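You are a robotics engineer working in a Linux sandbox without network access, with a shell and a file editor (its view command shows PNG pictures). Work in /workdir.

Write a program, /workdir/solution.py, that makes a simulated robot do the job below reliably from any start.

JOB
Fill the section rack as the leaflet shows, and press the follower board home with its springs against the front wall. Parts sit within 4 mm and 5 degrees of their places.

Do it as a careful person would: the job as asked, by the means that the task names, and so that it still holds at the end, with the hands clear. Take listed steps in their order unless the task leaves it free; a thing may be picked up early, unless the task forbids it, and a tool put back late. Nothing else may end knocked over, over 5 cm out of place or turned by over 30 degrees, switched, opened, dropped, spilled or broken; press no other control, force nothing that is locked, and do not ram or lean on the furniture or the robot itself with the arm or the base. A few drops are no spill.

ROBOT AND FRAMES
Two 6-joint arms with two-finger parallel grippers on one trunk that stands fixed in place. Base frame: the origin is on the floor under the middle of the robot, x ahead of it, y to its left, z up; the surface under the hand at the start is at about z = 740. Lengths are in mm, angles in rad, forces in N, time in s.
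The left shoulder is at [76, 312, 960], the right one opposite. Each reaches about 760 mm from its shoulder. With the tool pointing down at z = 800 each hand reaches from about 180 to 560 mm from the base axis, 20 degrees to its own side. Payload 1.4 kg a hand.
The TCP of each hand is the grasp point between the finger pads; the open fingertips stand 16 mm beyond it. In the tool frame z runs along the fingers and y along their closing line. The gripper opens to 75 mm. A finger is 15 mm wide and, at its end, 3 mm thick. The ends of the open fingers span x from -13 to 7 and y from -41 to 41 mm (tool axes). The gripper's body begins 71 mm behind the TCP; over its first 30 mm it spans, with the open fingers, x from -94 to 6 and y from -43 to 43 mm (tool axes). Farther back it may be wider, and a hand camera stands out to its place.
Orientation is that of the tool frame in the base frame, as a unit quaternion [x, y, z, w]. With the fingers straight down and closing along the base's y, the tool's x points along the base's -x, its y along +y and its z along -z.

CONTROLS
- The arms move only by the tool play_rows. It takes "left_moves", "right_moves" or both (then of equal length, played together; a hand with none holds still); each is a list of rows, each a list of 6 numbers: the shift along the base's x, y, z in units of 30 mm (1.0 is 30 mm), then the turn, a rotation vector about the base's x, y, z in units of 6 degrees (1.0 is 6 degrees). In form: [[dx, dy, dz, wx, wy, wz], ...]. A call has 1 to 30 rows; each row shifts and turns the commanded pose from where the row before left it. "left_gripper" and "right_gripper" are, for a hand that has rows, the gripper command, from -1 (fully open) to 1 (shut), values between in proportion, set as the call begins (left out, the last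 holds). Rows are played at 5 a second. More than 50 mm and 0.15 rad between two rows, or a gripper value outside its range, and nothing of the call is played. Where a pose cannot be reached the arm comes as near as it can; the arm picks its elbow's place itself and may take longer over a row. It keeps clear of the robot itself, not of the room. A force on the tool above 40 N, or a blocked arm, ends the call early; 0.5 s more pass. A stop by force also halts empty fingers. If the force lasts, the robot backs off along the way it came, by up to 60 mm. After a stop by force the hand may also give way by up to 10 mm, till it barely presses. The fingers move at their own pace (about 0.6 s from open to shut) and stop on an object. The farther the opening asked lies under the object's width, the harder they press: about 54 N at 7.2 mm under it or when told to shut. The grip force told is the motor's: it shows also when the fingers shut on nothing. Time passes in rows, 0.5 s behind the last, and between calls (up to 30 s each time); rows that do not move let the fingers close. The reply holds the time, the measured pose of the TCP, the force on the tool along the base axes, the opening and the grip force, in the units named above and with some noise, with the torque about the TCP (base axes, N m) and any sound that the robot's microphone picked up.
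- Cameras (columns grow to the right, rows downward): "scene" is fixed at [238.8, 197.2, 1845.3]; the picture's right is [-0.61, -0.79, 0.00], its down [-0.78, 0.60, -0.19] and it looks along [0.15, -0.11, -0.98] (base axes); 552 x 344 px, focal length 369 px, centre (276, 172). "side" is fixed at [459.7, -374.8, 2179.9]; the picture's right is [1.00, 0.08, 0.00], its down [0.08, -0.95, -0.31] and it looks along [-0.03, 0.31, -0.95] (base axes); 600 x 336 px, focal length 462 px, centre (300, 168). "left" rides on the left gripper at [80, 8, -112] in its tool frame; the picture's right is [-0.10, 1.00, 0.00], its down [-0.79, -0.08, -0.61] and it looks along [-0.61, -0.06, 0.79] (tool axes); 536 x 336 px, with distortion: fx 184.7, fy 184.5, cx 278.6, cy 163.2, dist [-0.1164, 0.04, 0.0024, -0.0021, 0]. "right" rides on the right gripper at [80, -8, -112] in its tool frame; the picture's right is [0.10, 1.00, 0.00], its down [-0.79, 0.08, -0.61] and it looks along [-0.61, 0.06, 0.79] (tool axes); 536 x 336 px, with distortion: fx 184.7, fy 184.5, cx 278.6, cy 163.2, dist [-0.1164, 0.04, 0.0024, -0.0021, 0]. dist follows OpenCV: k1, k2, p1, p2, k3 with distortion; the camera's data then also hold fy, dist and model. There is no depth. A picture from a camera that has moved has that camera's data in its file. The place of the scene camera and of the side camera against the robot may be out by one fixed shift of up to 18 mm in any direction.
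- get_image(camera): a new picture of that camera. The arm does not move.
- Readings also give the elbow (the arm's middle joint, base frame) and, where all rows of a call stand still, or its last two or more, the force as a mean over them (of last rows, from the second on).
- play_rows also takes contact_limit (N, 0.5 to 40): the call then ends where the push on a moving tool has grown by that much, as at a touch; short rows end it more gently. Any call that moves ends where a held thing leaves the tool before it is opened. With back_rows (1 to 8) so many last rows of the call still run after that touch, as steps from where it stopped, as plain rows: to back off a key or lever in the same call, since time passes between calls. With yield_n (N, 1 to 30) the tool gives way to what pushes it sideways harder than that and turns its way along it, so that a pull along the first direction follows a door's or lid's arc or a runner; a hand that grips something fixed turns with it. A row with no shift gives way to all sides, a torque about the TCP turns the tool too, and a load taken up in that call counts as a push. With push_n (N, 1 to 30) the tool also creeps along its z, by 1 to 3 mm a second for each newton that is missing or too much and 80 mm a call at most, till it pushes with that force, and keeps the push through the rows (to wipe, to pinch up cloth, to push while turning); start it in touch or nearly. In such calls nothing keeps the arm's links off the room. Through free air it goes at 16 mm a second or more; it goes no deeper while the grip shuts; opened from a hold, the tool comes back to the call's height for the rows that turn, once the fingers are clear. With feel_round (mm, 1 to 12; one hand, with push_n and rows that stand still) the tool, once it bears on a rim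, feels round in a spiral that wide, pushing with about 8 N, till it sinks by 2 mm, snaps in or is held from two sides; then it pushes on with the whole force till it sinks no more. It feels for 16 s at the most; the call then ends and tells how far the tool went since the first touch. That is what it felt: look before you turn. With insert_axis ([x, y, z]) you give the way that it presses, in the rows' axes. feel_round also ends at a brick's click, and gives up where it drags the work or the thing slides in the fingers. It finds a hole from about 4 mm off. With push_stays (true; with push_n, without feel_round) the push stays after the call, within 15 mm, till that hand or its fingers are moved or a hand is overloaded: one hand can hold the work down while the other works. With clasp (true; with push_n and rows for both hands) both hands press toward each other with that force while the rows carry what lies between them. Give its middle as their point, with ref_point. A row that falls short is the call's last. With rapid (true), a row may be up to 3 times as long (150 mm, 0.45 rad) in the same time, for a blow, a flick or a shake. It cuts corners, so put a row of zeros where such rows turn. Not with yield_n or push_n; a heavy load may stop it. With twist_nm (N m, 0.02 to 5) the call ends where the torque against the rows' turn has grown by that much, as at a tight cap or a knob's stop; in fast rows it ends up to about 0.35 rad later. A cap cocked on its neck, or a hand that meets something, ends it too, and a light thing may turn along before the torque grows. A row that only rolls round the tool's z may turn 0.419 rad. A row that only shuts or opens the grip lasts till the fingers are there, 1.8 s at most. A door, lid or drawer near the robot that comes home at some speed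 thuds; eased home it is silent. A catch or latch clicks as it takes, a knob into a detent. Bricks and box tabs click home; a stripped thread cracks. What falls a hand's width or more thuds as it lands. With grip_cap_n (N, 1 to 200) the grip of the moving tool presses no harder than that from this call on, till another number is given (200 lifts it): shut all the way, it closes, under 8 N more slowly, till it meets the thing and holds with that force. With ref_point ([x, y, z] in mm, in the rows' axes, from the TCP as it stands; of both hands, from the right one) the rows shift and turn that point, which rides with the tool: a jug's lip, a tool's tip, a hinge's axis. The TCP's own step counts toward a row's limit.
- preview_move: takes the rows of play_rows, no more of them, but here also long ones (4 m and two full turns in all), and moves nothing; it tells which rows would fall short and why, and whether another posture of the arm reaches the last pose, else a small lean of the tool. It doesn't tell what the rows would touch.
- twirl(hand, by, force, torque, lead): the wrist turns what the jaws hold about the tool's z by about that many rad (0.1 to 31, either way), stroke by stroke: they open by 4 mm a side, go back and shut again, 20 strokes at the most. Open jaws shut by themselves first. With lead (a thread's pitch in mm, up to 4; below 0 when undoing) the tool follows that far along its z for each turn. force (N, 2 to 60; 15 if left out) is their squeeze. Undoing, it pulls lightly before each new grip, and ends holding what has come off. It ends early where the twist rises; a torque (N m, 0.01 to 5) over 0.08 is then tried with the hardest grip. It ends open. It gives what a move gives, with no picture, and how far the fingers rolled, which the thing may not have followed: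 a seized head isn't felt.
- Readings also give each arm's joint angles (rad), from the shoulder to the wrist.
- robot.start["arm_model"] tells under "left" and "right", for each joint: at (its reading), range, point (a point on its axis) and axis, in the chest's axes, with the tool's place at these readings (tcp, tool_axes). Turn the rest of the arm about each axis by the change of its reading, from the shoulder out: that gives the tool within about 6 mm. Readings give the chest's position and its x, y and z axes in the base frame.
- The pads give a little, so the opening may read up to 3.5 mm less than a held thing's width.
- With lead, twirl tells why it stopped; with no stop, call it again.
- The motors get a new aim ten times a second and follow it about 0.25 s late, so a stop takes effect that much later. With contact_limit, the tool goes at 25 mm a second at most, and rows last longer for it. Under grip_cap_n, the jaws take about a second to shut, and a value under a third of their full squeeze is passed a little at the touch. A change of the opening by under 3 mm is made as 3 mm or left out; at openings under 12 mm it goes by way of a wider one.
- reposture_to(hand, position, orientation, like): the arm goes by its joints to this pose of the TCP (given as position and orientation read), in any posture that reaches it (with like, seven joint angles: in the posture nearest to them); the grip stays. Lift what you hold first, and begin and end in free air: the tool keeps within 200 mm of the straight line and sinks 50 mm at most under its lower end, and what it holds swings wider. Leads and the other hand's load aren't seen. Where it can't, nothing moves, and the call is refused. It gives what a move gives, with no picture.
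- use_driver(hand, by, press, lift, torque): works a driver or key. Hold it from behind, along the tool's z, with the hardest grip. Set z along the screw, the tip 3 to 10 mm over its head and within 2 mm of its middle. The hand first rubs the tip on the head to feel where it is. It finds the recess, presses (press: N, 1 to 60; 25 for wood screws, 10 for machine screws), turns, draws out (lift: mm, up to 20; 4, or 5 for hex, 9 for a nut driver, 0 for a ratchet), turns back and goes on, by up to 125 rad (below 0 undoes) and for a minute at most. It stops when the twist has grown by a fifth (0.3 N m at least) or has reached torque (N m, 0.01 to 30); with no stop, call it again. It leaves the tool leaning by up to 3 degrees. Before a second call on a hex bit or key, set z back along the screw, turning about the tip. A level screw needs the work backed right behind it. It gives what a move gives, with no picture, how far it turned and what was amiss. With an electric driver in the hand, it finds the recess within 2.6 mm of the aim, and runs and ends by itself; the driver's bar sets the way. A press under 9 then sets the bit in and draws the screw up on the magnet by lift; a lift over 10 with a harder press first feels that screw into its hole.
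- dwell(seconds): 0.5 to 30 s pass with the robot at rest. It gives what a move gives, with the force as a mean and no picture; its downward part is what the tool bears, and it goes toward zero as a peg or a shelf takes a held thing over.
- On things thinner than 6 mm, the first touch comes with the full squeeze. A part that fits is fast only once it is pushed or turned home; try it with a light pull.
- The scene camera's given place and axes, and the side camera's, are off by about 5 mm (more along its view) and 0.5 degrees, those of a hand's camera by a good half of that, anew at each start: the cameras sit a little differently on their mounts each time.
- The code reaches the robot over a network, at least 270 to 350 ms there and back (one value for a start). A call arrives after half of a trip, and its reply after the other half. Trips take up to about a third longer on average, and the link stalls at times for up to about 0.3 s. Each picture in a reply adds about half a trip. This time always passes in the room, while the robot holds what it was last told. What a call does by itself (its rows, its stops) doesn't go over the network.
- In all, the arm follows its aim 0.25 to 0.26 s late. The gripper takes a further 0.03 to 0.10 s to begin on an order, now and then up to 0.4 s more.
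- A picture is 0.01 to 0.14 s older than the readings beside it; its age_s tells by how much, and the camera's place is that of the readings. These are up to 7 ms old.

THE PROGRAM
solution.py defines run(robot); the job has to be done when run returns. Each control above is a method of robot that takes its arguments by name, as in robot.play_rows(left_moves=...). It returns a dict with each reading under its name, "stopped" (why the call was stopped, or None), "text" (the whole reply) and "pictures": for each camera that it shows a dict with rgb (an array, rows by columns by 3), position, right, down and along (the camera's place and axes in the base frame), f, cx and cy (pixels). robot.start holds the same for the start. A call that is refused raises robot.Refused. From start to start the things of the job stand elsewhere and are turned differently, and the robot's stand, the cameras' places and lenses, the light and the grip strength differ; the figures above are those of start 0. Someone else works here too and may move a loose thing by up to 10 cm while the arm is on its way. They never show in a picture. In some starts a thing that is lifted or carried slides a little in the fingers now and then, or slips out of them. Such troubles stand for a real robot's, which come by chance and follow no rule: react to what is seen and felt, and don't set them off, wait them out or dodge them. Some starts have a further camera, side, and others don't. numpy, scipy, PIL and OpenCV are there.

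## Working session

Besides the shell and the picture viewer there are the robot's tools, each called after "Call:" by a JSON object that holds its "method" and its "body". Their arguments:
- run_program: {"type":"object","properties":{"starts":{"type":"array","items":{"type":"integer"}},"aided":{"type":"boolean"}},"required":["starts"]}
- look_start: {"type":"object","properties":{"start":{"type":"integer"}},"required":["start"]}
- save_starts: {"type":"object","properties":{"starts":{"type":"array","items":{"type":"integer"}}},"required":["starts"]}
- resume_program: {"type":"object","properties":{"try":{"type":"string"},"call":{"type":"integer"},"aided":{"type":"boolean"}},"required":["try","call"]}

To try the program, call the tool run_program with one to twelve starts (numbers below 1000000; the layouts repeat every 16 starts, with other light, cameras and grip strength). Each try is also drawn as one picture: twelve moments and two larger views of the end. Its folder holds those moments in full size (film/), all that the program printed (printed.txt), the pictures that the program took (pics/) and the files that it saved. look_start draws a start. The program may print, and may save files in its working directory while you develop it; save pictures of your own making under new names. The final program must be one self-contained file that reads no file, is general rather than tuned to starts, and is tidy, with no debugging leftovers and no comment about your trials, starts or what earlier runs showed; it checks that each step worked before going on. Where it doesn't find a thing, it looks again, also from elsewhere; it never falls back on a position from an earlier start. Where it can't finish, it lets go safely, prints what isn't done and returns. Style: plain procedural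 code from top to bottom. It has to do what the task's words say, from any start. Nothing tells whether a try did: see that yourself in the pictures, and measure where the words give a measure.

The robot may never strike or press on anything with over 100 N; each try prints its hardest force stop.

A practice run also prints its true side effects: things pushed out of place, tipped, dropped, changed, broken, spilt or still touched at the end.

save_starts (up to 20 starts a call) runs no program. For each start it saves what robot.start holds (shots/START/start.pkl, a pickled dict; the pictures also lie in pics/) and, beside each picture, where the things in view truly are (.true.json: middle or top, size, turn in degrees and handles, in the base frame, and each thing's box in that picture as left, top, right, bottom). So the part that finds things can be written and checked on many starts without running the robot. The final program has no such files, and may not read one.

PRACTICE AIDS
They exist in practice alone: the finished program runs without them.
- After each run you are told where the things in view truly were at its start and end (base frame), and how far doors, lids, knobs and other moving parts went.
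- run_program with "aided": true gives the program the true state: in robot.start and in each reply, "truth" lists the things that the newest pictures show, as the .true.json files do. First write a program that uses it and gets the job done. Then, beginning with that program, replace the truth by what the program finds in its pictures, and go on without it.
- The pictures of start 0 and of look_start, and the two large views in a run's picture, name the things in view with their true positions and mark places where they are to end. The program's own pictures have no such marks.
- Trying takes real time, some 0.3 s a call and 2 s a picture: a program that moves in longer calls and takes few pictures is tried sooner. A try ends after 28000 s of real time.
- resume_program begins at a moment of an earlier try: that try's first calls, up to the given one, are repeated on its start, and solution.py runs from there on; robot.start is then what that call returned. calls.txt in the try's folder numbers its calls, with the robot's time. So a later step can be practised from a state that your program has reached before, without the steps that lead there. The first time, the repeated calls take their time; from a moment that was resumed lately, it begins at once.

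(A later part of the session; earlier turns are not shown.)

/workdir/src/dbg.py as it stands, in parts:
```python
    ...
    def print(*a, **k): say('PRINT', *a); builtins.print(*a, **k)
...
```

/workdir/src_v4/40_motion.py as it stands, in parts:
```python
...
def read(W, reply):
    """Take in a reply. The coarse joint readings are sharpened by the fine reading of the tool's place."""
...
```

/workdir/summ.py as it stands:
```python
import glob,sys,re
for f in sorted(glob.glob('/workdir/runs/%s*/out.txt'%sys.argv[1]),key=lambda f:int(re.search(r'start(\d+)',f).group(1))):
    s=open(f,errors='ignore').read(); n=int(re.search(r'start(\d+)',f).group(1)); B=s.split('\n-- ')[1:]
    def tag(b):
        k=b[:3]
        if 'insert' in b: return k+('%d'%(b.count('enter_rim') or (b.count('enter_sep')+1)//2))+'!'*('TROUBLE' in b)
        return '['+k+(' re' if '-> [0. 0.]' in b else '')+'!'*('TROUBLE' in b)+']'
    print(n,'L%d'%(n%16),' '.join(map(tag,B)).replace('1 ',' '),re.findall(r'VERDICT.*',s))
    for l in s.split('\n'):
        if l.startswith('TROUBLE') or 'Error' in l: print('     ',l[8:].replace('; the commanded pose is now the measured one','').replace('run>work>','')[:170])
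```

View /workdir/v/a.png

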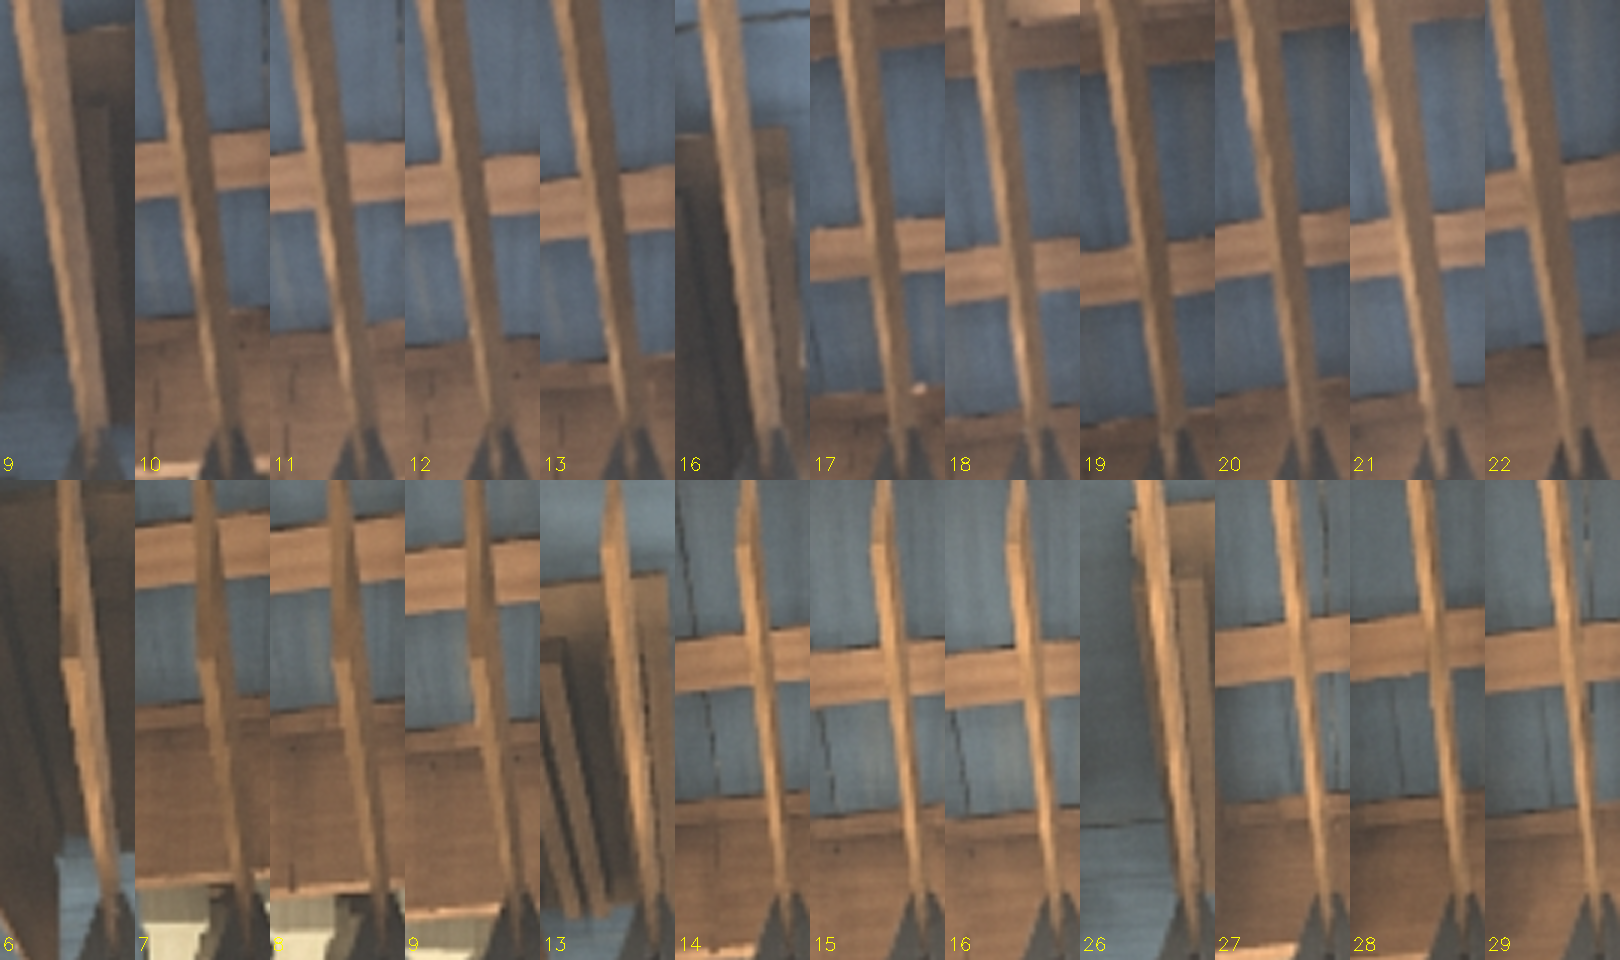

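```bash
cd /workdir && cat > retr.py <<'EOF'
import glob,sys,re
kind=sys.argv[2]; least=int(sys.argv[3])
for f in sorted(glob.glob('/workdir/runs/%s*/out.txt'%sys.argv[1])):
    s=open(f,errors='ignore').read(); B=s.split('\n-- ')[1:]
    for b in B:
        n=b.count('enter_rim') or (b.count('enter_sep')+1)//2
        if b.startswith(kind) and 'insert' in b and n>=least:
            print('=====',f.split('/')[-2])
            for l in b.split('\n')[:int(sys.argv[4])]:
                if 'lined' in l and len(sys.argv)<6 or 'grip' in l or 'STATE' in l or ' grab ' in l or ' lift ' in l: continue
                print(re.sub(r' R \d+ .*','',l).replace('  ',' ')[:150])
EOF
python3 retr.py 041_start11[4569] sec 3 26
```

```text
===== 041_start114
section 6 at [ 304. -190.] right cost 1.2 G [ 9.7 -0.5 112.4] [  1.8  19.9 -174.7] -> [54. 88.] 0 t 689.8
  37 insert  88/73 c [ 56.9 90.2 186.7] z 128.8..136.9 rot [0.3 4.2 0.3] T [ 57.2 88.8 187. ] tilt 3 foot 130
  38 line_up  88/71 c [ 54.4 87.5 178. ] z 119.6..128.8 rot [-1.4 4.3 -0.2] T [ 54.5 86.4 179. ] tilt 4 foot 121
  39 enter_rim 88/71 c [ 55.1 87.9 161. ] z 106.9..107.2 rot [-0.  0.2 0.1] T [ 54.5 86.4 162. ] tilt 0 foot 108
  40 enter_sec 89/76 c [ 55.  87.1 156.6] z 101.9..103.4 rot [0.9 0.4 0.2] T [ 54.6 85.4 158. ] tilt 1 foot 103
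  41 line_up  89/71 c [ 53.4 87.5 178.3] z 120.7..128.2 rot [-0.9 3.6 0.1] T [ 53.5 86.3 179. ] tilt 3 foot 123
  42 enter_rim 87/72 c [ 54.7 86.6 161.2] z 106.9..107.4 rot [-0.2 0.2 -0.1] T [ 54.6 85.4 162. ] tilt 1 foot 108
  43 enter_sec 87/73 c [ 54.8 87. 157.2] z 101.9..104.5 rot [ 1.2 0.8 -0.1] T [ 54.6 85.4 158. ] tilt 1 foot 104
  44 enter_rim 87/69 c [ 55.4 86.1 160.7] z 106.3..107.1 rot [ 0.1 0.4 -0.1] T [ 54.8 84.4 162. ] tilt 0 foot 108
  45 enter_sec 88/66 c [ 54.9 85.2 156.7] z 101.8..103.6 rot [ 0.8 0.6 -0.1] T [ 54.9 83.5 158. ] tilt 1 foot 104
  46 line_up  89/73 c [ 55.4 87.8 178.9] z 120.4..129.8 rot [ 0.4 4.8 -0.1] T [ 55.5 86.6 180. ] tilt 4 foot 123
  47 enter_rim 87/70 c [ 54.7 86.6 161. ] z 106.9..107.2 rot [ 0. -0.1 -0. ] T [ 54.6 85.4 162. ] tilt 1 foot 108
  48 enter_sec 89/69 c [ 54.  87.8 143.1] z 88.8..89.5 rot [0.6 0.1 0.1] T [ 53.5 86.3 144. ] tilt 1 foot 89
   let go c [54.2 89.2 76.4] z 21.8..23.1 rot [0.3 0.5 0. ] open 49
  49 seat_part 87/77 c [52.8 87.9 59. ] z 4.6..5.4 rot [ 0.1 -0.4 -0.4] T [54.4 87.4 60. ] tilt 0 foot 6
===== 041_start114
section 4 at [501. 264.] left cost 0.2 G [ -1.4  0. 114.4] [ -0. -10. 180.] -> [-54. -15.] 0 t 1188.8
  77 insert  85/64 c [-58.9 -16.3 187.5] z 129.5..137.9 rot [-0.8 -4.1 0.1] T [-59.3 -16.4 189. ] tilt 4 foot 131
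  78 line_up  85/69 c [-55.9 -14.9 179.3] z 121.1..129.7 rot [ 0.6 -4.3 0. ] T [-56.5 -15. 180. ] tilt 4 foot 122
  79 enter_rim 85/69 c [-54.6 -16.6 159.4] z 105.2..105.6 rot [-0.4 -0.1 -0.1] T [-55.2 -16.8 160. ] tilt 0 foot 106
  80 enter_sec 86/65 c [-54.1 -12.3 156.7] z 101.9..103.6 rot [ 1.5 -0.2 0.2] T [-54.8 -12.7 157. ] tilt 2 foot 102
  81 enter_rim 86/66 c [-54.4 -17.3 159.4] z 105.3..105.6 rot [ 0.1 0.1 -0.1] T [-55.1 -17.8 160. ] tilt 0 foot 106
  82 enter_sec 85/65 c [-53.6 -13.3 155.8] z 99.7..103.9 rot [ 1. -1.8 0.7] T [-54.6 -13.7 156. ] tilt 2 foot 100
  83 enter_rim 85/67 c [-54.8 -19.6 159.1] z 104.9..105.4 rot [-0.3 -0.2 -0.1] T [-55.8 -20. 160. ] tilt 0 foot 106
  84 enter_sec 86/68 c [-54.9 -15.7 141.1] z 86.9..87.2 rot [ 0.1 -0.1 -0. ] T [-55.3 -15.9 142. ] tilt 0 foot 88
   let go c [-54.7 -13.3 66. ] z 11.7..12.3 rot [ 0.4 -0.1 -0.1] open 49
  85 seat_part 83/75 c [-54.2 -14.1 59.1] z 4.5..5.7 rot [-0.4 -0.4 -0.2] T [-55.6 -13.9 60. ] tilt 0 foot 6
===== 041_start115
section 3 at [429. 207.] left cost 0.4 G [ 2.1 -0. 114.2] [ -0. 15. 180.] -> [-54. 37.] 180 t 747.5
  47 insert  81/58 c [-54.4 35.6 191.3] z 133.1..141.9 rot [ 0. -4.7 -0.7] T [-55.7 35.1 192. ] tilt 4 foot 134
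  48 line_up  81/60 c [-56.  36. 179.9] z 121.8..130.2 rot [ 0.7 -4.2 -0. ] T [-56.5 36.2 181. ] tilt 4 foot 123
  49 enter_rim 81/64 c [-54.6 34.4 160.4] z 106.2..106.6 rot [ 0.1 -0.2 -0.4] T [-54.7 34.9 162. ] tilt 0 foot 107
  50 enter_sec 82/52 c [-54.5 37.2 154.8] z 98.9..102.8 rot [ 0.8 -1.7 0.1] T [-55.4 37.1 156. ] tilt 2 foot 101
  51 line_up  82/61 c [-53.8 35.9 178.4] z 120.4..128.7 rot [-0.8 -4.1 -0.4] T [-54.5 35.9 179. ] tilt 3 foot 122
  52 enter_rim 81/63 c [-54.1 35.3 160.8] z 106.6..107.1 rot [ 0.2 -0.2 -0.5] T [-54.7 34.9 162. ] tilt 0 foot 108
  53 enter_sec 81/57 c [-54.4 38. 155.5] z 99.8..103.3 rot [ 1.3 -1.3 0.4] T [-55.2 38.1 156. ] tilt 2 foot 101
  54 enter_rim 82/69 c [-54.5 33. 159.8] z 105.5..106.1 rot [ 0.3 -0.2 -0.6] T [-54.9 33. 161. ] tilt 1 foot 107
  55 enter_sec 81/64 c [-54.1 35.6 141.2] z 86.5..88.0 rot [ 0.1 -0.7 0.1] T [-54.5 35.9 142. ] tilt 0 foot 88
   let go c [-54.5 37.2 64.2] z 10.1..10.4 rot [ 0. -0.1 -0.2] open 49
  56 seat_part 80/86/85 c [-53.7 37.2 57.6] z 2.9..4.3 rot [-0.2 0.7 -0.1] T [-54.4 36.9 60. ] tilt 0 foot 6
===== 041_start116
section 4 at [ 352. -112.] left cost 0.7 G [ 1.6  0.5 112.6] [ -1.3 14.9 174.8] -> [ 54. -15.] 180 t 1097.6
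  71 insert  83/72 c [ 57.7 -15.7 185.2] z 127.3..135.4 rot [-0.2 4.2 0.2] T [ 58. -15. 186.] tilt 5 foot 128
  72 enter_rim 82/70 c [ 55.1 -15.6 159.8] z 105.1..106.6 rot [ 0.2 0.7 -0.1] T [ 56. -15. 161.] tilt 1 foot 106
  73 enter_sec 83/69 c [ 54.2 -13.7 155.9] z 100.5..103.4 rot [ 1.3 -1.  0.6] T [ 54. -13. 157.] tilt 1 foot 102
  74 enter_rim 83/70 c [ 54.7 -15.8 159.9] z 105.3..106.5 rot [ 0.2 0.5 -0.1] T [ 56. -15. 161.] tilt 0 foot 107
  75 enter_sec 83/71 c [ 54.2 -13.4 156.1] z 100.8..103.6 rot [ 1.3 -0.9 0.3] T [ 55. -13. 157.] tilt 1 foot 102
  76 line_up  83/72 c [ 55.8 -18.6 177.8] z 121.1..126.6 rot [ 1.7 2.1 -0.4] T [ 56. -17. 178.] tilt 3 foot 121
  77 enter_rim 83/73 c [ 54.7 -14.8 160.1] z 105.2..107.0 rot [ 0.2 0.8 -0. ] T [ 55. -14. 161.] tilt 1 foot 106
  78 enter_sec 82/69 c [ 54.2 -13.4 156.1] z 100.8..103.4 rot [ 1.6 -0.7 0.3] T [ 55. -13. 157.] tilt 2 foot 102
  79 enter_rim 82/74 c [ 54.8 -14.2 160.1] z 105.3..106.9 rot [ 0.1 0.8 -0.2] T [ 56. -14. 161.] tilt 1 foot 106
  80 enter_sec 83/73 c [ 54. -12.7 156.3] z 101.2..103.5 rot [ 1.9 -0.4 0.4] T [ 55. -12. 157.] tilt 2 foot 102
  81 line_up  84/74 c [ 55.7 -19.1 178.8] z 122.1..127.7 rot [ 1.9 2.1 -0.1] T [ 56. -18. 179.] tilt 4 foot 122
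  82 enter_rim 84/75 c [ 54.3 -15.3 160.3] z 105.4..107.2 rot [ 0.5 0.7 -0.1] T [ 55. -15. 161.] tilt 1 foot 106
  83 enter_sec 83/71 c [ 54.1 -13.6 156. ] z 100.6..103.4 rot [ 1.4 -0.9 0.1] T [ 55. -13. 157.] tilt 2 foot 102
  84 enter_rim 84/74 c [ 54.3 -13.7 160.1] z 105.6..106.6 rot [0.1 0.5 0.1] T [ 55. -13. 161.] tilt 1 foot 106
  85 enter_sec 83/74 c [ 53.5 -13. 155.8] z 100.2..103.4 rot [ 1.6 -1.  0.8] T [ 54. -13. 157.] tilt 2 foot 101
PRINT Taking a fresh look, since the section does not go in.
===== 041_start116
section 4 at [ 350. -109.] left cost 0.7 G [ 1.6  0.5 112.6] [ -1.3 14.9 174.8] -> [ 54. -15.] 180 t 1403.8
  92 insert  83/69 c [ 58.2 -15.1 185.2] z 127.2..135.5 rot [-0.4 4.2 -0.4] T [ 58. -14. 186.] tilt 5 foot 128
  93 enter_rim 83/71 c [ 55.1 -17. 159.2] z 104.3..106.1 rot [ 0.1 0.9 -0.1] T [ 56. -16. 160.] tilt 1 foot 105
  94 enter_sec 83/69 c [ 54.1 -13.2 156.2] z 101.0..103.3 rot [ 1.2 -0.7 0.4] T [ 55. -13. 157.] tilt 1 foot 102
  95 enter_rim 82/71 c [ 54.7 -17.6 159. ] z 103.8..106.1 rot [-0.1 1.1 -0.2] T [ 56. -17. 160.] tilt 1 foot 105
  96 enter_sec 82/69 c [ 53.8 -13.2 156. ] z 100.7..103.3 rot [ 1.2 -0.8 0.5] T [ 55. -13. 157.] tilt 1 foot 102
  97 enter_rim 82/70 c [ 55. -17.9 158.5] z 103.7..105.4 rot [-0.2 0.8 -0.2] T [ 56. -17. 160.] tilt 1 foot 105
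  98 enter_sec 82/68 c [ 54.8 -16.2 140.2] z 86.1..86.4 rot [ 0.1 0.1 -0.2] T [ 55. -15. 142.] tilt 0 foot 87
   let go c [ 55.1 -15.2 64.4] z 10.1..10.7 rot [-0.1 0.3 -0.2] open 43
  99 seat_part 81/80/82 c [-55.1 -15.9 58.4] z 3.6..5.2 rot [-0.8 -0.5 -0.8] T [-55. -15. 60.] tilt 0 foot 6
===== 041_start119
section 3 at [ 446. -205.] right cost 1.7 G [ 10.2 -0.5 112.2] [  2.3  24.9 -174.5] -> [54. 37.] 0 t 820.9
  49 insert  85/73 c [ 57.3 40.4 190.1] z 131.5..141.0 rot [0.9 4.6 0.3] T [ 57.5 42.2 191. ] tilt 4 foot 133
  50 line_up  85/77 c [ 55.5 35.2 179.5] z 121.3..129.9 rot [ 0.4 4.4 -0.2] T [ 55.  36.9 181. ] tilt 3 foot 123
  51 enter_rim 86/75 c [ 54.3 34.9 159.4] z 105.2..105.6 rot [ 0.1 -0.1 0.1] T [ 54.  36.8 161. ] tilt 1 foot 106
  52 enter_sec 85/72 c [ 54.3 38.8 156.1] z 100.6..103.6 rot [1.6 0.9 0.4] T [ 53.7 39.8 157. ] tilt 1 foot 103
  53 line_up  85/78 c [ 55.1 35.4 179.9] z 121.6..130.7 rot [ 0.5 4.6 -0.1] T [ 55.  36.9 181. ] tilt 4 foot 123
  54 enter_rim 86/75 c [ 54.3 35.5 159.4] z 105.0..105.7 rot [0.3 0.2 0.3] T [ 54.  36.8 161. ] tilt 1 foot 106
  55 enter_sec 86/73 c [ 53.3 37.9 156.4] z 100.9..103.9 rot [ 1.6 0.9 -0. ] T [ 52.7 39.7 157. ] tilt 1 foot 103
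  56 line_up  85/76 c [ 55.  36.5 177.3] z 119.7..127.1 rot [-1.4 3.3 0.2] T [ 54.8 38.9 178. ] tilt 3 foot 121
  57 enter_rim 86/75 c [ 54.2 35.4 160.4] z 106.0..106.8 rot [0.1 0.4 0.1] T [ 54.  36.8 161. ] tilt 1 foot 107
  58 enter_sec 86/75 c [ 53.  37.4 156.5] z 100.9..104.1 rot [1.6 1. 0.4] T [ 52.8 38.8 157. ] tilt 1 foot 103
  59 enter_rim 85/69 c [ 54.3 36.7 158.6] z 104.4..104.8 rot [0. 0.2 0.1] T [ 53.8 38.8 159. ] tilt 1 foot 105
  60 enter_sec 85/80 c [ 53.2 34.6 140.1] z 85.9..86.3 rot [-0.1 0.2 0.2] T [ 53.  36.8 141. ] tilt 1 foot 87
   let go c [54. 36.8 66.4] z 12.1..12.7 rot [0.2 0.3 0.1] open 46
  61 seat_part 81/84/85 c [56.6 37.8 58.8] z 4.1..5.4 rot [ 0.1 0.6 -0. ] T [53.8 38.8 60. ] tilt 0 foot 6
===== 041_start119
section 4 at [507. 262.] left cost 0.2 G [ -1.4  0. 114.4] [ -0. -10. 180.] -> [-54. -15.] 0 t 1003.1
  64 insert  80/70 c [-58.9 -15.5 185.4] z 128.1..134.8 rot [-0.4 -3.4 0. ] T [-59.9 -15.3 186. ] tilt 4 foot 128
  65 line_up  78/71 c [-55.6 -16.3 181.4] z 123.7..131.2 rot [ 0.2 -3.9 -0.1] T [-55.8 -15.9 181. ] tilt 4 foot 123
  66 enter_rim 79/69 c [-55. -17.4 161.4] z 107.2..107.7 rot [ 0.1 -0.2 -0.3] T [-55.7 -16.9 162. ] tilt 0 foot 107
  67 enter_sec 80/68 c [-55. -13.2 157.3] z 102.4..104.2 rot [ 1.9 -0.1 -0.1] T [-55.1 -12.9 158. ] tilt 2 foot 103
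  68 line_up  77/64 c [-54.3 -15.8 178.3] z 120.8..128.1 rot [ 0. -3.9 0.1] T [-54.8 -15.8 179. ] tilt 4 foot 121
  69 enter_rim 79/65 c [-55.3 -15.1 162.3] z 107.9..108.6 rot [-0.1 -0.4 0.2] T [-54.9 -14.8 163. ] tilt 1 foot 108
  70 enter_sec 80/75 c [-55.2 -12.7 157.3] z 102.5..104.2 rot [ 1.9 -0. -0. ] T [-55.1 -12.9 158. ] tilt 2 foot 103
  71 line_up  78/69 c [-54.3 -16.8 179. ] z 120.9..129.4 rot [ 0.6 -4.3 0.1] T [-54.7 -16.8 179. ] tilt 4 foot 121
  72 enter_rim 79/66 c [-55.5 -18.3 160.7] z 106.5..106.9 rot [-0.4 0.1 -0. ] T [-54.6 -18.8 162. ] tilt 1 foot 107
  73 enter_sec 80/64 c [-54. -15.2 142.2] z 87.5..88.9 rot [ 0.3 -0.6 -0.1] T [-53.8 -15.8 143. ] tilt 0 foot 88
   let go c [-54.4 -13.6 65.7] z 11.6..11.9 rot [ 0.1 -0.1 -0.1] open 49
  74 seat_part 77/78 c [-56.4 -14.1 58.8] z 4.6..5.0 rot [-0.1 -0.1 0.1] T [-55. -13.8 60. ] tilt 0 foot 6
```

```bash
cd /workdir && for v in src_v3 src_v4; do grep -A12 "def enter_section" $v/70_insert.py | grep -i "steps"; done; ls runs | sed 's/_start.*//' | uniq -c | tail -12; for r in 033 034 035 036 037 038 039 040; do echo run $r; python3 summ.py $r | grep -v "^   " | cut -c1-150; done
```

```text
        steps = [(-5, top - 8), (1.5, top - 16)]
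        steps = [(2.5 + stray, top + 2, 7), (2.5 + stray, top - 6, 7), (-2, top - 6, 7), (-2, top - 10, 3), (-1, top - 16)]
    lead(W, thing, *[posed('section', place, s, *step) for step in steps])
        steps = [(-5, top - 8), (1.5, top - 16)]
        steps = [(2.5 + stray, top + 2, 7), (2.5 + stray, top - 6, 7), (-2, top - 6, 7), (-2, top - 10, 3), (-1, top - 16)]
    lead(W, thing, *[posed('section', place, s, *step) for step in steps])
      1 030
      1 031
      1 032
      1 033
      1 034
      1 035
      1 036
      1 037
      1 038
      4 039
      1 040
     12 041
run 033
13 L13  []
run 034
13 L13  []
run 035
13 L13  []
run 036
13 L13 sec6 []
run 037
11 L11  []
run 038
13 L13 [sec re] sec sec sec fol1 []
run 039
96 L0 [sec] [rac!] sep sep1! sep1! []
101 L5 sep sep [sep re!] [sep re] sep2 [sep re] [sep re] [sep re!] [sep re!] [sep re] [sep re!] [sep re] sec sec sec [sec re] sec sec [sec re] sec sec
107 L11 [sec] [rac] sep sep sep sec sec sec sec sec sec sec1! []
111 L15 [rac] sep sep [sep re] [sep re] sep3 [sep re] sec sec6 sec sec sec sec [sec] sec sec [sec] sec fol1 []
run 040
111 L15 sec1 []
```

```bash
cd /workdir && python3 retr.py 041_start11[48] sep 3 40 l; python3 retr.py 041_start120 sep 3 30 l
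```

```text
===== 041_start114
separator 12 at [476. 438.] left cost 0.0 G [ 0.3 0. 82.5] [180.  5. 180.] -> [ 0. -40.] 0 t 379.5
  19 insert  82/76 c [ 1.1 -43.6 183. ] z 131.3..146.9 rot [-0.2 -4. -0.3] T [ 3.2 -44. 182. ] tilt 4 foot 130
  20 line_up  82/73 c [ -1.6 -39.3 171.7] z 117.0..138.8 rot [ 0.5 -5.5 0.1] T [ -0.4 -40.4 171. ] tilt 4 foot 119
   lined   c [ -1.4 -40.3 171.9] z 119.2..136.9 rot [ 1.2 -4.5 0.1] q3 74
  21 enter_sep 82/75 c [ -2.2 -40.1 160.2] z 110.3..122.3 rot [ 0.2 -3.  0.2] T [ -0.4 -40.4 161. ] tilt 3 foot 112
   lined   c [ -1.9 -39.5 159. ] z 109.1..121.1 rot [ 0.3 -3.  0.2] q3 74
  22 enter_sep 82/80 c [ -1.4 -39.6 154.7] z 104.3..117.2 rot [-0.1 -3.3 0.2] T [ -0.4 -40.4 155. ] tilt 2 foot 107
   lined   c [ -1.5 -39.3 170.9] z 118.7..135.4 rot [-0.5 -4.2 -0.1] q3 70
  23 enter_sep 83/73 c [ -2.6 -39.4 158.5] z 108.4..120.8 rot [-1.6 -3.2 -0.2] T [ -0.5 -39.5 160. ] tilt 3 foot 112
   lined   c [ -1.2 -39.2 159.6] z 109.9..121.3 rot [-1.1 -2.9 -0.1] q3 70
  24 enter_sep 81/82 c [ -1.3 -38.8 155.1] z 105.5..116.8 rot [-1.6 -2.9 -0. ] T [ 0.5 -39.3 156. ] tilt 2 foot 109
   lined   c [ -1.7 -40.3 172. ] z 120.1..136.2 rot [-1. -4.1 -0.1] q3 69
  25 enter_sep 81/76 c [ -3.1 -40.8 162.5] z 111.8..125.3 rot [-2.1 -3.4 0.1] T [ -2.2 -41.7 164. ] tilt 3 foot 116
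   lined   c [ -1. -39.4 159.4] z 110.5..120.4 rot [-0.9 -2.5 0.1] q3 69
  26 enter_sep 81/76 c [ -0.3 -39.3 156. ] z 106.9..117.3 rot [-1.2 -2.6 0.1] T [ 0.5 -39.3 158. ] tilt 2 foot 111
   lined   c [ -2.5 -39.1 167.2] z 115.9..130.7 rot [-2. -3.8 -0. ] q3 67
  27 enter_sep 78/77 c [ -3.1 -38.5 157.5] z 107.9..119.4 rot [-2.8 -2.9 -0.1] T [ -2.6 -38.7 159. ] tilt 3 foot 112
   lined   c [ -2.4 -36.9 160.1] z 111.5..120.8 rot [-0.7 -2.4 -0.3] q3 69
  28 enter_sep 80/75 c [ -3.6 -37. 158.8] z 113.8..115.9 rot [-0.9 -0.5 -0.3] T [ -1.8 -37.6 160. ] tilt 1 foot 116
  29 line_up  83/71 c [ -1. -42. 172.5] z 117.1..140.4 rot [ 0.5 -5.9 -0. ] T [ -0.1 -42.4 173. ] tilt 4 foot 121
   lined   c [ -2.2 -41.3 171.4] z 118.7..136.4 rot [ 1.3 -4.5 0. ] q3 73
  30 enter_sep 81/78 c [ -3.6 -42. 162.2] z 111.8..124.8 rot [ 0.4 -3.3 0. ] T [ -3.1 -42.8 163. ] tilt 2 foot 116
   lined   c [ -1.3 -40.9 158.4] z 108.5..120.5 rot [ 0.8 -3.  0. ] q3 74
  31 enter_sep 81/82 c [ -0.8 -41.2 156.1] z 107.7..116.6 rot [ 0.6 -2.3 -0.3] T [ 0.9 -42.3 157. ] tilt 2 foot 111
   lined   c [ -2. -38.4 172.3] z 119.8..137.0 rot [-0.4 -4.4 -0.1] q3 70
  32 enter_sep 82/71 c [ -2.6 -39.1 159.6] z 108.1..123.5 rot [-1.7 -3.9 -0.1] T [ -1.5 -39.6 161. ] tilt 3 foot 112
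   lined   c [ -2.4 -38.3 159.9] z 110.0..121.9 rot [-0.9 -3. -0.2] q3 70
  33 enter_sep 81/84 c [ -3. -38.7 147.4] z 99.8..107.2 rot [-2.2 -1.9 -0.1] T [ -1.5 -39.6 148. ] tilt 2 foot 103
   let go c [ -0.1 -40.5 61. ] z 17.0..17.1 rot [ 0.1 -0. -0.2] open 12
  34 seat_part 81/77 c [ -0. -40.7 61.8] z 17.7..17.9 rot [-0.1 0. -0. ] T [ -0.2 -41.4 60. ] tilt 0 foot 16
===== 041_start118
separator 11 at [422. 540.] left cost 0.0 G [ 0.  0. 82.5] [180.  0. 180.] -> [ 0. 11.] 180 t 221.1
  10 insert  80/66 c [ 14.8  9.9 177.6] z 127.1..140.2 rot [-0.2 -3.3 -0.1] T [-14.4  9. 175. ] tilt 4 foot 123
  11 line_up  79/63 c [ 12.7 11.6 172.3] z 118.1..138.9 rot [ 0.3 -5.3 -0.1] T [-31.3 11.2 169. ] tilt 5 foot 115
  12 line_up  82/61 c [ -1.4 11.6 170.6] z 118.9..134.5 rot [ 0.5 -4. -0. ] T [-45.3 11.2 168. ] tilt 4 foot 117
   lined   c [ -2.  12.2 171.8] z 119.4..136.4 rot [ 0.5 -4.3 -0.1] q3 89
  13 enter_sep 80/62 c [ -7.6 12.2 167. ] z 114.9..131.4 rot [-0.4 -4.2 -0.1] T [-46.3 11.3 165. ] tilt 4 foot 114
  14 line_up  81/61 c [ -2.8 11.1 171.2] z 121.9..132.7 rot [ 0.5 -2.8 0. ] T [-41.3 10.9 169. ] tilt 3 foot 119
   lined   c [ -1.5 12.1 172.3] z 120.5..136.4 rot [ 0.3 -4.  0. ] q3 88
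  15 enter_sep 79/63 c [-12.1 12.2 166.1] z 115.2..129.2 rot [-0.6 -3.6 0. ] T [-39.3 11.8 165. ] tilt 3 foot 114
  16 line_up  80/60 c [ -2.  10.5 171.9] z 120.9..135.1 rot [ 0.9 -3.6 0. ] T [-27.4  8.9 171. ] tilt 4 foot 119
   lined   c [ -2.  10.7 172.7] z 120.5..137.2 rot [ 0.8 -4.2 -0. ] q3 89
  17 enter_sep 81/63 c [-14.4 10.7 164.9] z 114.4..127.5 rot [-0.4 -3.3 0. ] T [-27.4  9.9 165. ] tilt 3 foot 115
  18 line_up  81/63 c [ 11.  12.4 173.8] z 122.6..137.1 rot [ 0.9 -3.7 -0.2] T [-16.2 12.2 172. ] tilt 4 foot 120
  19 line_up  81/60 c [ -2.5 12.8 171. ] z 119.2..135.0 rot [ 0.6 -4.  0.2] T [-29.2 12.1 169. ] tilt 4 foot 117
   lined   c [ -2.1 12.7 171.5] z 119.5..135.8 rot [ 0.6 -4.1 -0.1] q3 89
  20 enter_sep 81/63 c [-15.6 12.6 164.6] z 114.5..126.8 rot [-0.4 -3.1 -0.1] T [-29.2 12.1 165. ] tilt 3 foot 115
  21 line_up  80/59 c [ -2.4 10.2 172.8] z 122.2..135.6 rot [ 0.9 -3.4 -0. ] T [-14.3 10. 173. ] tilt 4 foot 121
   lined   c [ -1.9 10.2 171.7] z 120.0..135.7 rot [ 0.5 -4.  0.1] q3 89
  22 enter_sep 82/59 c [ -0.1 10. 165.7] z 115.8..127.8 rot [-0.4 -3. -0. ] T [-13.4  9. 166. ] tilt 3 foot 116
   lined   c [ -1.  13.6 172.5] z 120.4..136.8 rot [-0.1 -4.1 -0.2] q3 87
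  23 enter_sep 80/63 c [ -0.7 13.8 164.6] z 115.0..126.3 rot [-1.4 -2.9 -0.1] T [-14.1 13. 165. ] tilt 3 foot 116
PRINT Taking a fresh look, since the separator does not go in.
stock 9 views rac(408,150,-86) sec(434,355,88) sec(350,357,96) sec(347,-97,97) sec(440,-85,95) sec(253,-92,85) sec(550,363,63) sec(257,403,89) sec(558
  l dq [ 0.3 0.2 -0.1 -3.  1.2 1.9] sag [ 0.5 -0.4 0.2] base [-5.5 1.3 -1.7 0. -0. -0. ] mount [1.5 3.4 3.6] [0.2 0. 0.2]
  r dq [ 0.2 1.  0.4 -1.1 -0.2 2.5] sag [ 0.4 0.1 -0.1] base [ 2.9 -2.7 3.8 -0. -0.  0. ] mount [ 0. -0.3 -4.7] [0.2 0. 0.1]
  24 insert  82/81 c [-10.6 10.7 173.8] z 117.2..142.9 rot [-0.2 -6.5 -0.5] T [-10.3  9.7 174. ] tilt 7 foot 118
  25 line_up  82/83 c [ -2.3 11.7 172. ] z 119.9..136.3 rot [ 0.3 -4.1 -0. ] T [ -2.3 10.2 172. ] tilt 4 foot 120
   lined   c [ -2.3 11.7 172. ] z 119.9..136.3 rot [ 0.3 -4.1 -0. ] q3 87
  26 enter_sep 83/81 c [ -2.2 12.7 160.1] z 108.9..123.5 rot [-0.9 -3.7 -0. ] T [ -2.2 11.2 161. ] tilt 4 foot 109
   lined   c [ -1.6 12.3 159.6] z 110.1..121.3 rot [-0.6 -2.8 -0.1] q3 86
  27 enter_sep 83/79 c [ -2.  13.1 146.1] z 96.0..108.3 rot [-1.9 -3.1 -0.1] T [ -2.2 12.2 147. ] tilt 3 foot 99
   let go c [ 1.1 11.9 58.8] z 14.2..15.3 rot [ 0.3 -0.3 -0.1] open 12
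  28 seat_part 82/69 c [-0.2 11.4 60.6] z 15.9..17.3 rot [-0.1 -0.3 0. ] T [ 0.8 11. 60. ] tilt 0 foot 16
===== 041_start120
separator 10 at [420. 356.] left cost 1.2 G [-23.3  0.  82.9] [180. 25. 180.] -> [ 0. 62.] 180 t 173.0
  5 insert  80/73 c [ 2.6 63.8 184.5] z 132.7..148.4 rot [ 0.  4. -0.4] T [ 0.  64.6 185. ] tilt 4 foot 134
  6 line_up  81/77 c [ 1.9 63.6 171.9] z 121.0..134.9 rot [ 0.3 3.5 -0.4] T [ 0.  64.6 172. ] tilt 3 foot 122
   lined   c [ 2.1 63. 172. ] z 119.7..136.5 rot [-0.2 4.3 0.2] q3 65
  7 enter_sep 80/71 c [ 1.  60.9 162.5] z 111.2..126.1 rot [-1.1 3.7 0.5] T [ -0.6 61.5 163. ] tilt 4 foot 112
   lined   c [ 2.4 63.6 159.5] z 110.0..121.2 rot [-0.6 2.8 -0.2] q3 65
  8 enter_sep 79/76 c [ 1.1 63. 154.5] z 104.2..116.8 rot [-1.  3.2 -0.1] T [ 0.1 63.6 155. ] tilt 3 foot 106
   lined   c [ 1.  63.6 171.9] z 119.4..136.6 rot [-1.5 4.4 0.1] q3 61
  9 enter_sep 79/76 c [ 1.9 63.9 160.1] z 109.9..122.5 rot [-2.4 3.2 -0. ] T [ 2.  64.9 160. ] tilt 4 foot 111
   lined   c [ 1.5 64. 160.2] z 111.2..121.3 rot [-1.7 2.5 0.1] q3 61
  10 enter_sep 80/76 c [ 0.1 63.1 155.1] z 106.8..115.6 rot [-2.1 2.2 0.2] T [ 0.1 63.6 156. ] tilt 3 foot 108
   lined   c [ 1.  63.8 172.5] z 120.6..136.8 rot [-2.  4.1 0.1] q3 60
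  11 enter_sep 80/76 c [ 0.9 63.1 159.5] z 109.2..122.0 rot [-2.9 3.2 0.1] T [ 0.1 63.6 160. ] tilt 4 foot 110
   lined   c [ 2.1 63.6 160.1] z 110.9..121.4 rot [-2.4 2.6 0.2] q3 60
  12 enter_sep 80/80 c [ 1.1 63.3 154.5] z 105.3..116.0 rot [-2.9 2.7 0.4] T [ 1.1 63.8 155. ] tilt 4 foot 106
   lined   c [ 1.2 65. 171.3] z 118.8..136.2 rot [-1.8 4.4 0.1] q3 60
  13 enter_sep 80/75 c [ 1.7 63.8 161.3] z 110.2..124.7 rot [-2.7 3.6 0.1] T [ 2.  64.9 162. ] tilt 4 foot 111
   lined   c [ 1.2 64.2 158.9] z 110.5..119.4 rot [-1.8 2.2 -0.3] q3 60
  14 enter_sep 78/80 c [ 1.7 63.8 145.6] z 99.3..104.0 rot [-2.9 1.2 -0.2] T [ 2.  64.9 146. ] tilt 3 foot 100
   let go c [-0.2 63. 59.2] z 15.0..15.4 rot [ 0.2 0.1 -0.1] open 12
  15 seat_part 74/76 c [ 0. 62.8 58.2] z 14.2..14.2 rot [ 0. -0. -0.1] T [-0.8 63.5 60. ] tilt 0 foot 16
```

```bash
cd /workdir && grep -A5 "^-- separator 11" runs/041_start118/out.txt | cut -c1-170; grep -n "stock" runs/041_start118/out.txt | head -1 | cut -c1-330; grep -B8 -A3 "left the tool" runs/039_start96/out.txt | cut -c1-200 | head -60; python3 - <<'EOF'
import glob,re,numpy as np
# along-board error of each separator at its lift and first look over the rack
for f in sorted(glob.glob('/workdir/runs/04[01]*/out.txt')+glob.glob('/workdir/runs/039*/out.txt')):
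    s=open(f,errors='ignore').read(); out=[]
    for b in s.split('\n-- ')[1:]:
        L=[l for l in b.split('\n') if re.search(r'\d+ (lift|insert) ',l)][:2]
        if len(L)<2: continue
        e=[]
        for l in L:
            m=re.search(r'c \[(.*?)\].*T \[(.*?)\]',l)
            if m: e.append(np.array(m.group(1).split(),float)-np.array(m.group(2).split(),float))
        if len(e)==2 and max(np.abs(e).max(1))>3.5: out.append('%s %s %s'%(b[:3],e[0].round(),e[1].round()))
    print(f.split('/')[-2],out)
EOF
```

```text
-- separator 11 at [422. 540.] left cost 0.0 G [ 0.   0.  82.5] [180.   0. 180.] -> [ 0. 11.] 180 t 221.1
    8 grab      69 c [-382.7   37.7   51.8] z 7.8..8.0 rot [-3.3 -3.2 86.1] T [-386.4   51.1   52. ] tilt 1 foot 8 R 401 150 -86
      grip 1.0
    9 lift      96 c [-390.5   39.7   78.9] z 34.4..35.6 rot [-1.7 -2.  86.4] T [-389.2   53.3   76. ] tilt 3 foot 32 R 401 150 -86
   10 insert    80/66 c [ 14.8   9.9 177.6] z 127.1..140.2 rot [-0.2 -3.3 -0.1] T [-14.4   9.  175. ] tilt 4 foot 123 R 401 150 -86
   11 line_up   79/63 c [ 12.7  11.6 172.3] z 118.1..138.9 rot [ 0.3 -5.3 -0.1] T [-31.3  11.2 169. ] tilt 5 foot 115 R 401 150 -86
2:stock 18 views rac(408,151,-86) sec(434,355,88) sec(351,357,96) sec(347,-97,97) sec(440,-85,95) sec(253,-92,85) sec(550,363,63) sec(258,403,89) sec(558,-55,157) fol(432,-210,180) sep(436,472,0) sep(422,540,0) sep(430,508,0)
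STATE s6 t 398.7 calls 150
-- separator 11 at [472. 370.] left cost 0.0 G [ 0.   0.  82.5] [180.   0. 180.] -> [ 0. 11.] 0 t 405.4
   13 grab      83 c [ 77.5 305.7  51.9] z 7.8..8.0 rot [-1.5  0.  -3.2] T [ 84.1 305.   52. ] tilt 1 foot 8 R 407 62 3
      grip 1.0
   14 lift      97 c [ 77.1 306.8  74.5] z 30.1..30.9 rot [-1.3  0.2 -3.1] T [ 85.1 305.   75. ] tilt 1 foot 31 R 407 62 3
   15 insert    82/72 c [  3.6  13.8 178.1] z 127.0..141.3 rot [ 0.8 -3.6  0.1] T [  3.7  13.8 178. ] tilt 4 foot 126 R 407 62 3
   16 line_up   83/74 c [ -1.5  11.1 171.4] z 120.0..135.0 rot [-0.5 -3.8  0.1] T [ -0.4  11.  171. ] tilt 5 foot 118 R 407 62 3
      lined     c [ -1.3  10.6 172.6] z 120.1..137.3 rot [-0.1 -4.4  0.1] q3 69
  !! play_rows stopped in row 5 (left hand): the held thing left the tool; the commanded pose is now the measured one ["left joints allow a turn about the tool's z of: [2.793, -1.396]", 'stopped in ro
TROUBLE the left arm stopped short: stopped in row 5 (left hand): the held thing left the tool; the commanded pose is now the measured one in run>work>fill_rack>insert>enter_separator>dip>follow>play
PRINT Taking a fresh look, since the left arm stopped short: stopped in row 5 (left hand): the held thing left the tool; the commanded pose is now the measured one.
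STATE s7 t 458.8 calls 176
stock 52 views rac(409,58,3) sec(400,279,83) sec(404,-182,91) sec(295,-198,80) sec(302,288,112) sec(498,-178,99) sec(511,276,99) sec(648,-181,98) sec(628,238,114) fol(475,-315,180) sep(478,436,0)
   l dq [-0.7  0.6 -0.4  3.9 -3.2  0.7] sag [0.6 0.2 0.1] base [17.8  1.  -4.8  0.  -0.   0. ] mount [ 2.1  1.2 -0.8] [0.1 0.2 0. ]
039_start101 ['sec [ 1.  4. -1.] [ 0.  0. -0.]', 'fol [ 6. -4.  2.] [4. 6. 1.]']
039_start107 ['sep [-2. -4. -1.] [ 1. -1.  0.]']
039_start111 ['sep [-0. -6.  0.] [-1.  0.  0.]', 'fol [ 6. -2. -0.] [-1.  6.  0.]']
039_start96 ['sep [-8.  2. -0.] [-0.  0.  0.]']
040_start111 []
041_start112 ['sep [-75.  34.  -0.] [-84.  36.   0.]', 'sep [ 5. -3. -1.] [-0.  0.  0.]']
041_start113 ['fol [ 6. -2.  1.] [-2.  5.  4.]']
041_start114 ['sep [-0. -7. -1.] [-0.  1.  0.]', 'sep [ 1. -5.  0.] [ 1.  1. -0.]', 'sep [ 0. -5. -0.] [-2.  0.  1.]', 'fol [5. 1. 1.] [3. 6. 0.]']
041_start115 ['fol [ 4. -0.  2.] [3. 6. 3.]']
041_start116 ['sep [-1.  7. -0.] [ 1. -0.  0.]', 'sep [-1. -8. -1.] [0. 0. 0.]', 'sec [-1. -4. -1.] [-0. -1. -1.]', 'fol [ 6. -4.  1.] [0. 5. 1.]']
041_start118 ['sep [ -1. -14.   3.] [29.  1.  3.]', 'sep [-1. -5. -0.] [-1.  1. -0.]', 'fol [ 3. -8. -2.] [2. 6. 0.]']
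041_start119 ['sep [-2. -6.  8.] [-0. -1.  1.]', 'sec [ 1. -5. -1.] [-0. -2. -1.]', 'fol [ 4. -2.  2.] [-1.  5.  3.]']
041_start120 ['sep [ 5. -2. -1.] [ 3. -1. -0.]', 'fol [7. 6. 3.] [0. 4. 0.]']
041_start121 ['fol [5. 1. 0.] [2. 5. 1.]']
041_start122 ['sep [-0.  2. -0.] [ 1. -1.  5.]']
041_start123 ['sep [ 0. -8. -1.] [ 3. -3.  6.]']
041_start124 ['sep [-3. -4. -0.] [-1. -0.  0.]', 'sep [-5. -3. -0.] [-0. -1.  0.]', 'sep [-3. -5. -1.] [ 0. -1.  0.]', 'fol [4. 2. 2.] [1. 4. 3.]']
```

```bash
cd /workdir && grep -B1 -A12 "^-- follower" runs/041_start112/out.txt | cut -c1-210; grep -h -B1 -A1 "let go.*open 55" runs/041_start1*/out.txt | grep -v "^--" | cut -c1-130 | head -40
```

```text
STATE s23 t 1836.5 calls 765
-- follower 11 at [ 473. -315.] right cost 2.0 G [  0.3  -0.  110.5] [ -0.   5. 180.] -> [ 297. -278.] 105 t 1845.7
  128 grab      72 c [ 127.2 -372.8   62.4] z 7.8..8.9 rot [-0.6 -0.2 -1. ] T [ 126.6 -367.3   62. ] tilt 0 foot 8 R 342 61 1
      grip 9.4
  129 lift      67 c [ 123.1 -373.1   86.9] z 30.5..35.4 rot [-0.2  1.3 -0.9] T [ 122.6 -368.2   86. ] tilt 1 foot 31 R 342 61 1
  130 set_down  86 c [ -49.5 -332.9  182.1] z 126.7..129.6 rot [  0.2   0.8 -75.6] T [ -43.8 -333.3  181. ] tilt 0 foot 126 R 342 61 1
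  131 set_down  88 c [ -49.1 -333.3   64. ] z 9.1..10.8 rot [  0.1   0.6 -76. ] T [ -43.8 -334.3   63. ] tilt 1 foot 7 R 342 61 1
      let go c [ -51.4 -334.4   54.8] z -1.3..2.9 rot [ -1.3   2.4 -76. ] open 26
TROUBLE the follower is not where it should be in run>work>fill_rack>fetch>move>set_down>look
  132 set_down  42 c [ -53.9 -333.9   53.4] z -0.9..-0.4 rot [  0.1  -0.3 -76. ] T [   9.4 -323.2   11. ] tilt 93 foot -3 R 342 61 1
PRINT Taking a fresh look, since the follower is not where it should be.
STATE s24 t 1893.1 calls 789
stock 53 views rac(340,58,1)
   l dq [-0.8  0.4 -0.1  3.8 -3.1  0.8] sag [ 0.6 -0.2  0.4] base [15.2  0.2 -3.2  0.  -0.   0. ] mount [-1.7 -1.1 -7.4] [ 0.2  0.4 -0.2]
    4 set_down  87 c [-213.9 -194.8   65.2] z 10.9..11.4 rot [ 0.1  0.3 76.5] T [-214.4 -194.    66. ] tilt 0 foot 12 R 501 31 3
      let go c [-217.  -198.5   53.9] z -2.5..2.4 rot [ 0.   2.7 76.8] open 55
    5 set_down  81 c [-216.9 -197.2   54. ] z -0.0..-0.0 rot [-0.   0.  76.6] T [-216.6 -196.9   54. ] tilt 0 foot 0 R 501 31 3
   84 set_down  80 c [  57.4 -236.9   62.8] z 7.6..10.0 rot [ -0.7  -1.1 -89.7] T [  57.9 -237.    64. ] tilt 1 foot 9 R 342 61 1
      let go c [  53.5 -240.1   53. ] z -2.6..0.8 rot [ -2.1   0.3 -90. ] open 55
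   85 set_down  78 c [  54.  -240.9   53.6] z -0.5..-0.3 rot [-0.2 -0.  89.1] T [  53.8 -241.    54. ] tilt 0 foot 0 R 342 61 1
   35 set_down  83 c [-210.1  -62.5   53.8] z -0.8..0.4 rot [-0.5  0.4  9. ] T [-209.  -63.   56.] tilt 2 foot 1 R 407 128 -90
      let go c [-217.   -68.3   53.4] z -2.7..1.5 rot [-2.2  1.2  8.8] open 55
   36 set_down  71 c [-216.2  -72.1   53.7] z -0.3..-0.3 rot [-0.  -0.   9.1] T [-216.  -71.   54.] tilt 0 foot 0 R 407 128 -90
   87 set_down  89 c [240.6 -58.7  71.2] z 16.4..18.0 rot [ 0.3 -0.8 17.8] T [242. -58.  72.] tilt 0 foot 18 R 408 128 -90
      let go c [236.1 -61.   54.1] z -0.9..1.2 rot [-1.   0.5 17.6] open 55
   88 set_down  86 c [235.8 -62.2  53.7] z -0.4..-0.3 rot [-0.1 -0.  17.2] T [236. -60.  54.] tilt 0 foot 0 R 408 128 -90
   99 set_down  75 c [ 189.8 -256.    58.7] z 1.4..8.1 rot [-0.8  3.4 37.7] T [ 191.2 -253.9   59. ] tilt 1 foot 4 R 374 -33 172
      let go c [ 194.4 -252.1   54.5] z -2.0..3.1 rot [-0.3 -2.5 37.5] open 55
  100 set_down  86 c [ 192.1 -252.3   53.1] z -1.2..-0.7 rot [ 0.   0.2 38.2] T [ 191.9 -251.7   54. ] tilt 0 foot 0 R 374 -33 172
  105 set_down  82 c [ 174.  -183.    61.5] z 7.1..7.8 rot [  0.2  -0.4 -66.8] T [ 176.2 -183.3   63. ] tilt 1 foot 8 R 374 -33 17
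      let go c [ 175.8 -187.2   53.1] z -3.5..1.8 rot [ -0.5  -2.7 -66.8] open 55
  106 set_down  89 c [ 175.5 -185.1   52.9] z -1.2..-0.9 rot [ -0.2   0.2 -66.7] T [ 176.6 -186.2   54. ] tilt 0 foot 0 R 374 -33 
  146 set_down  81 c [  89.9 -237.6   65.9] z 11.7..12.2 rot [-0.1  0.2 49.4] T [  91.  -237.7   66. ] tilt 1 foot 11 R 374 -33 17
      let go c [  92.2 -239.2   55.2] z -0.1..2.7 rot [-1.6 -1.4 49.5] open 55
  147 set_down  83 c [  93.3 -238.3   53.3] z -1.0..-0.5 rot [ 0.1  0.2 49.4] T [  94.1 -238.2   54. ] tilt 0 foot 0 R 374 -33 172
   83 set_down  77 c [215.9 214.4  67. ] z 12.4..13.6 rot [ 0.9  0.3 11. ] T [217.9 212.9  68. ] tilt 1 foot 12 R 373 110 -96
      let go c [217.7 208.5  54.3] z -0.1..0.7 rot [-0.6 -0.2 11.8] open 55
   84 set_down  84 c [218.3 207.8  53.8] z -0.2..-0.1 rot [ 0.1 -0.  12.3] T [220.4 208.2  54. ] tilt 0 foot 0 R 373 110 -96
    4 set_down  89 c [-197.8 -217.7   63.4] z 9.1..9.7 rot [-0.3 -0.2 14.3] T [-199.7 -217.2   64. ] tilt 0 foot 9 R 453 82 -88
      let go c [-204.8 -226.5   55. ] z -3.0..5.4 rot [-3.7  2.5 14.3] open 55
    5 set_down  80 c [-201.6 -227.5   53.7] z -0.4..-0.3 rot [ 0.  -0.  13.8] T [-203.  -227.1   54. ] tilt 0 foot 0 R 453 82 -88
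    4 set_down  88 c [ 196.3 -184.1   63.7] z 9.6..9.7 rot [ 0.   0.1 -0.4] T [ 195.6 -184.1   64. ] tilt 0 foot 10 R 495 -64 -86
      let go c [ 195.  -189.8   54.6] z -0.7..2.0 rot [-2.2  0.5 -0.4] open 55
    5 set_down  88 c [ 194.4 -191.4   53.7] z -0.3..-0.2 rot [ 0.1  0.  -0.2] T [ 195.1 -191.1   54. ] tilt 0 foot 0 R 495 -64 -86
```

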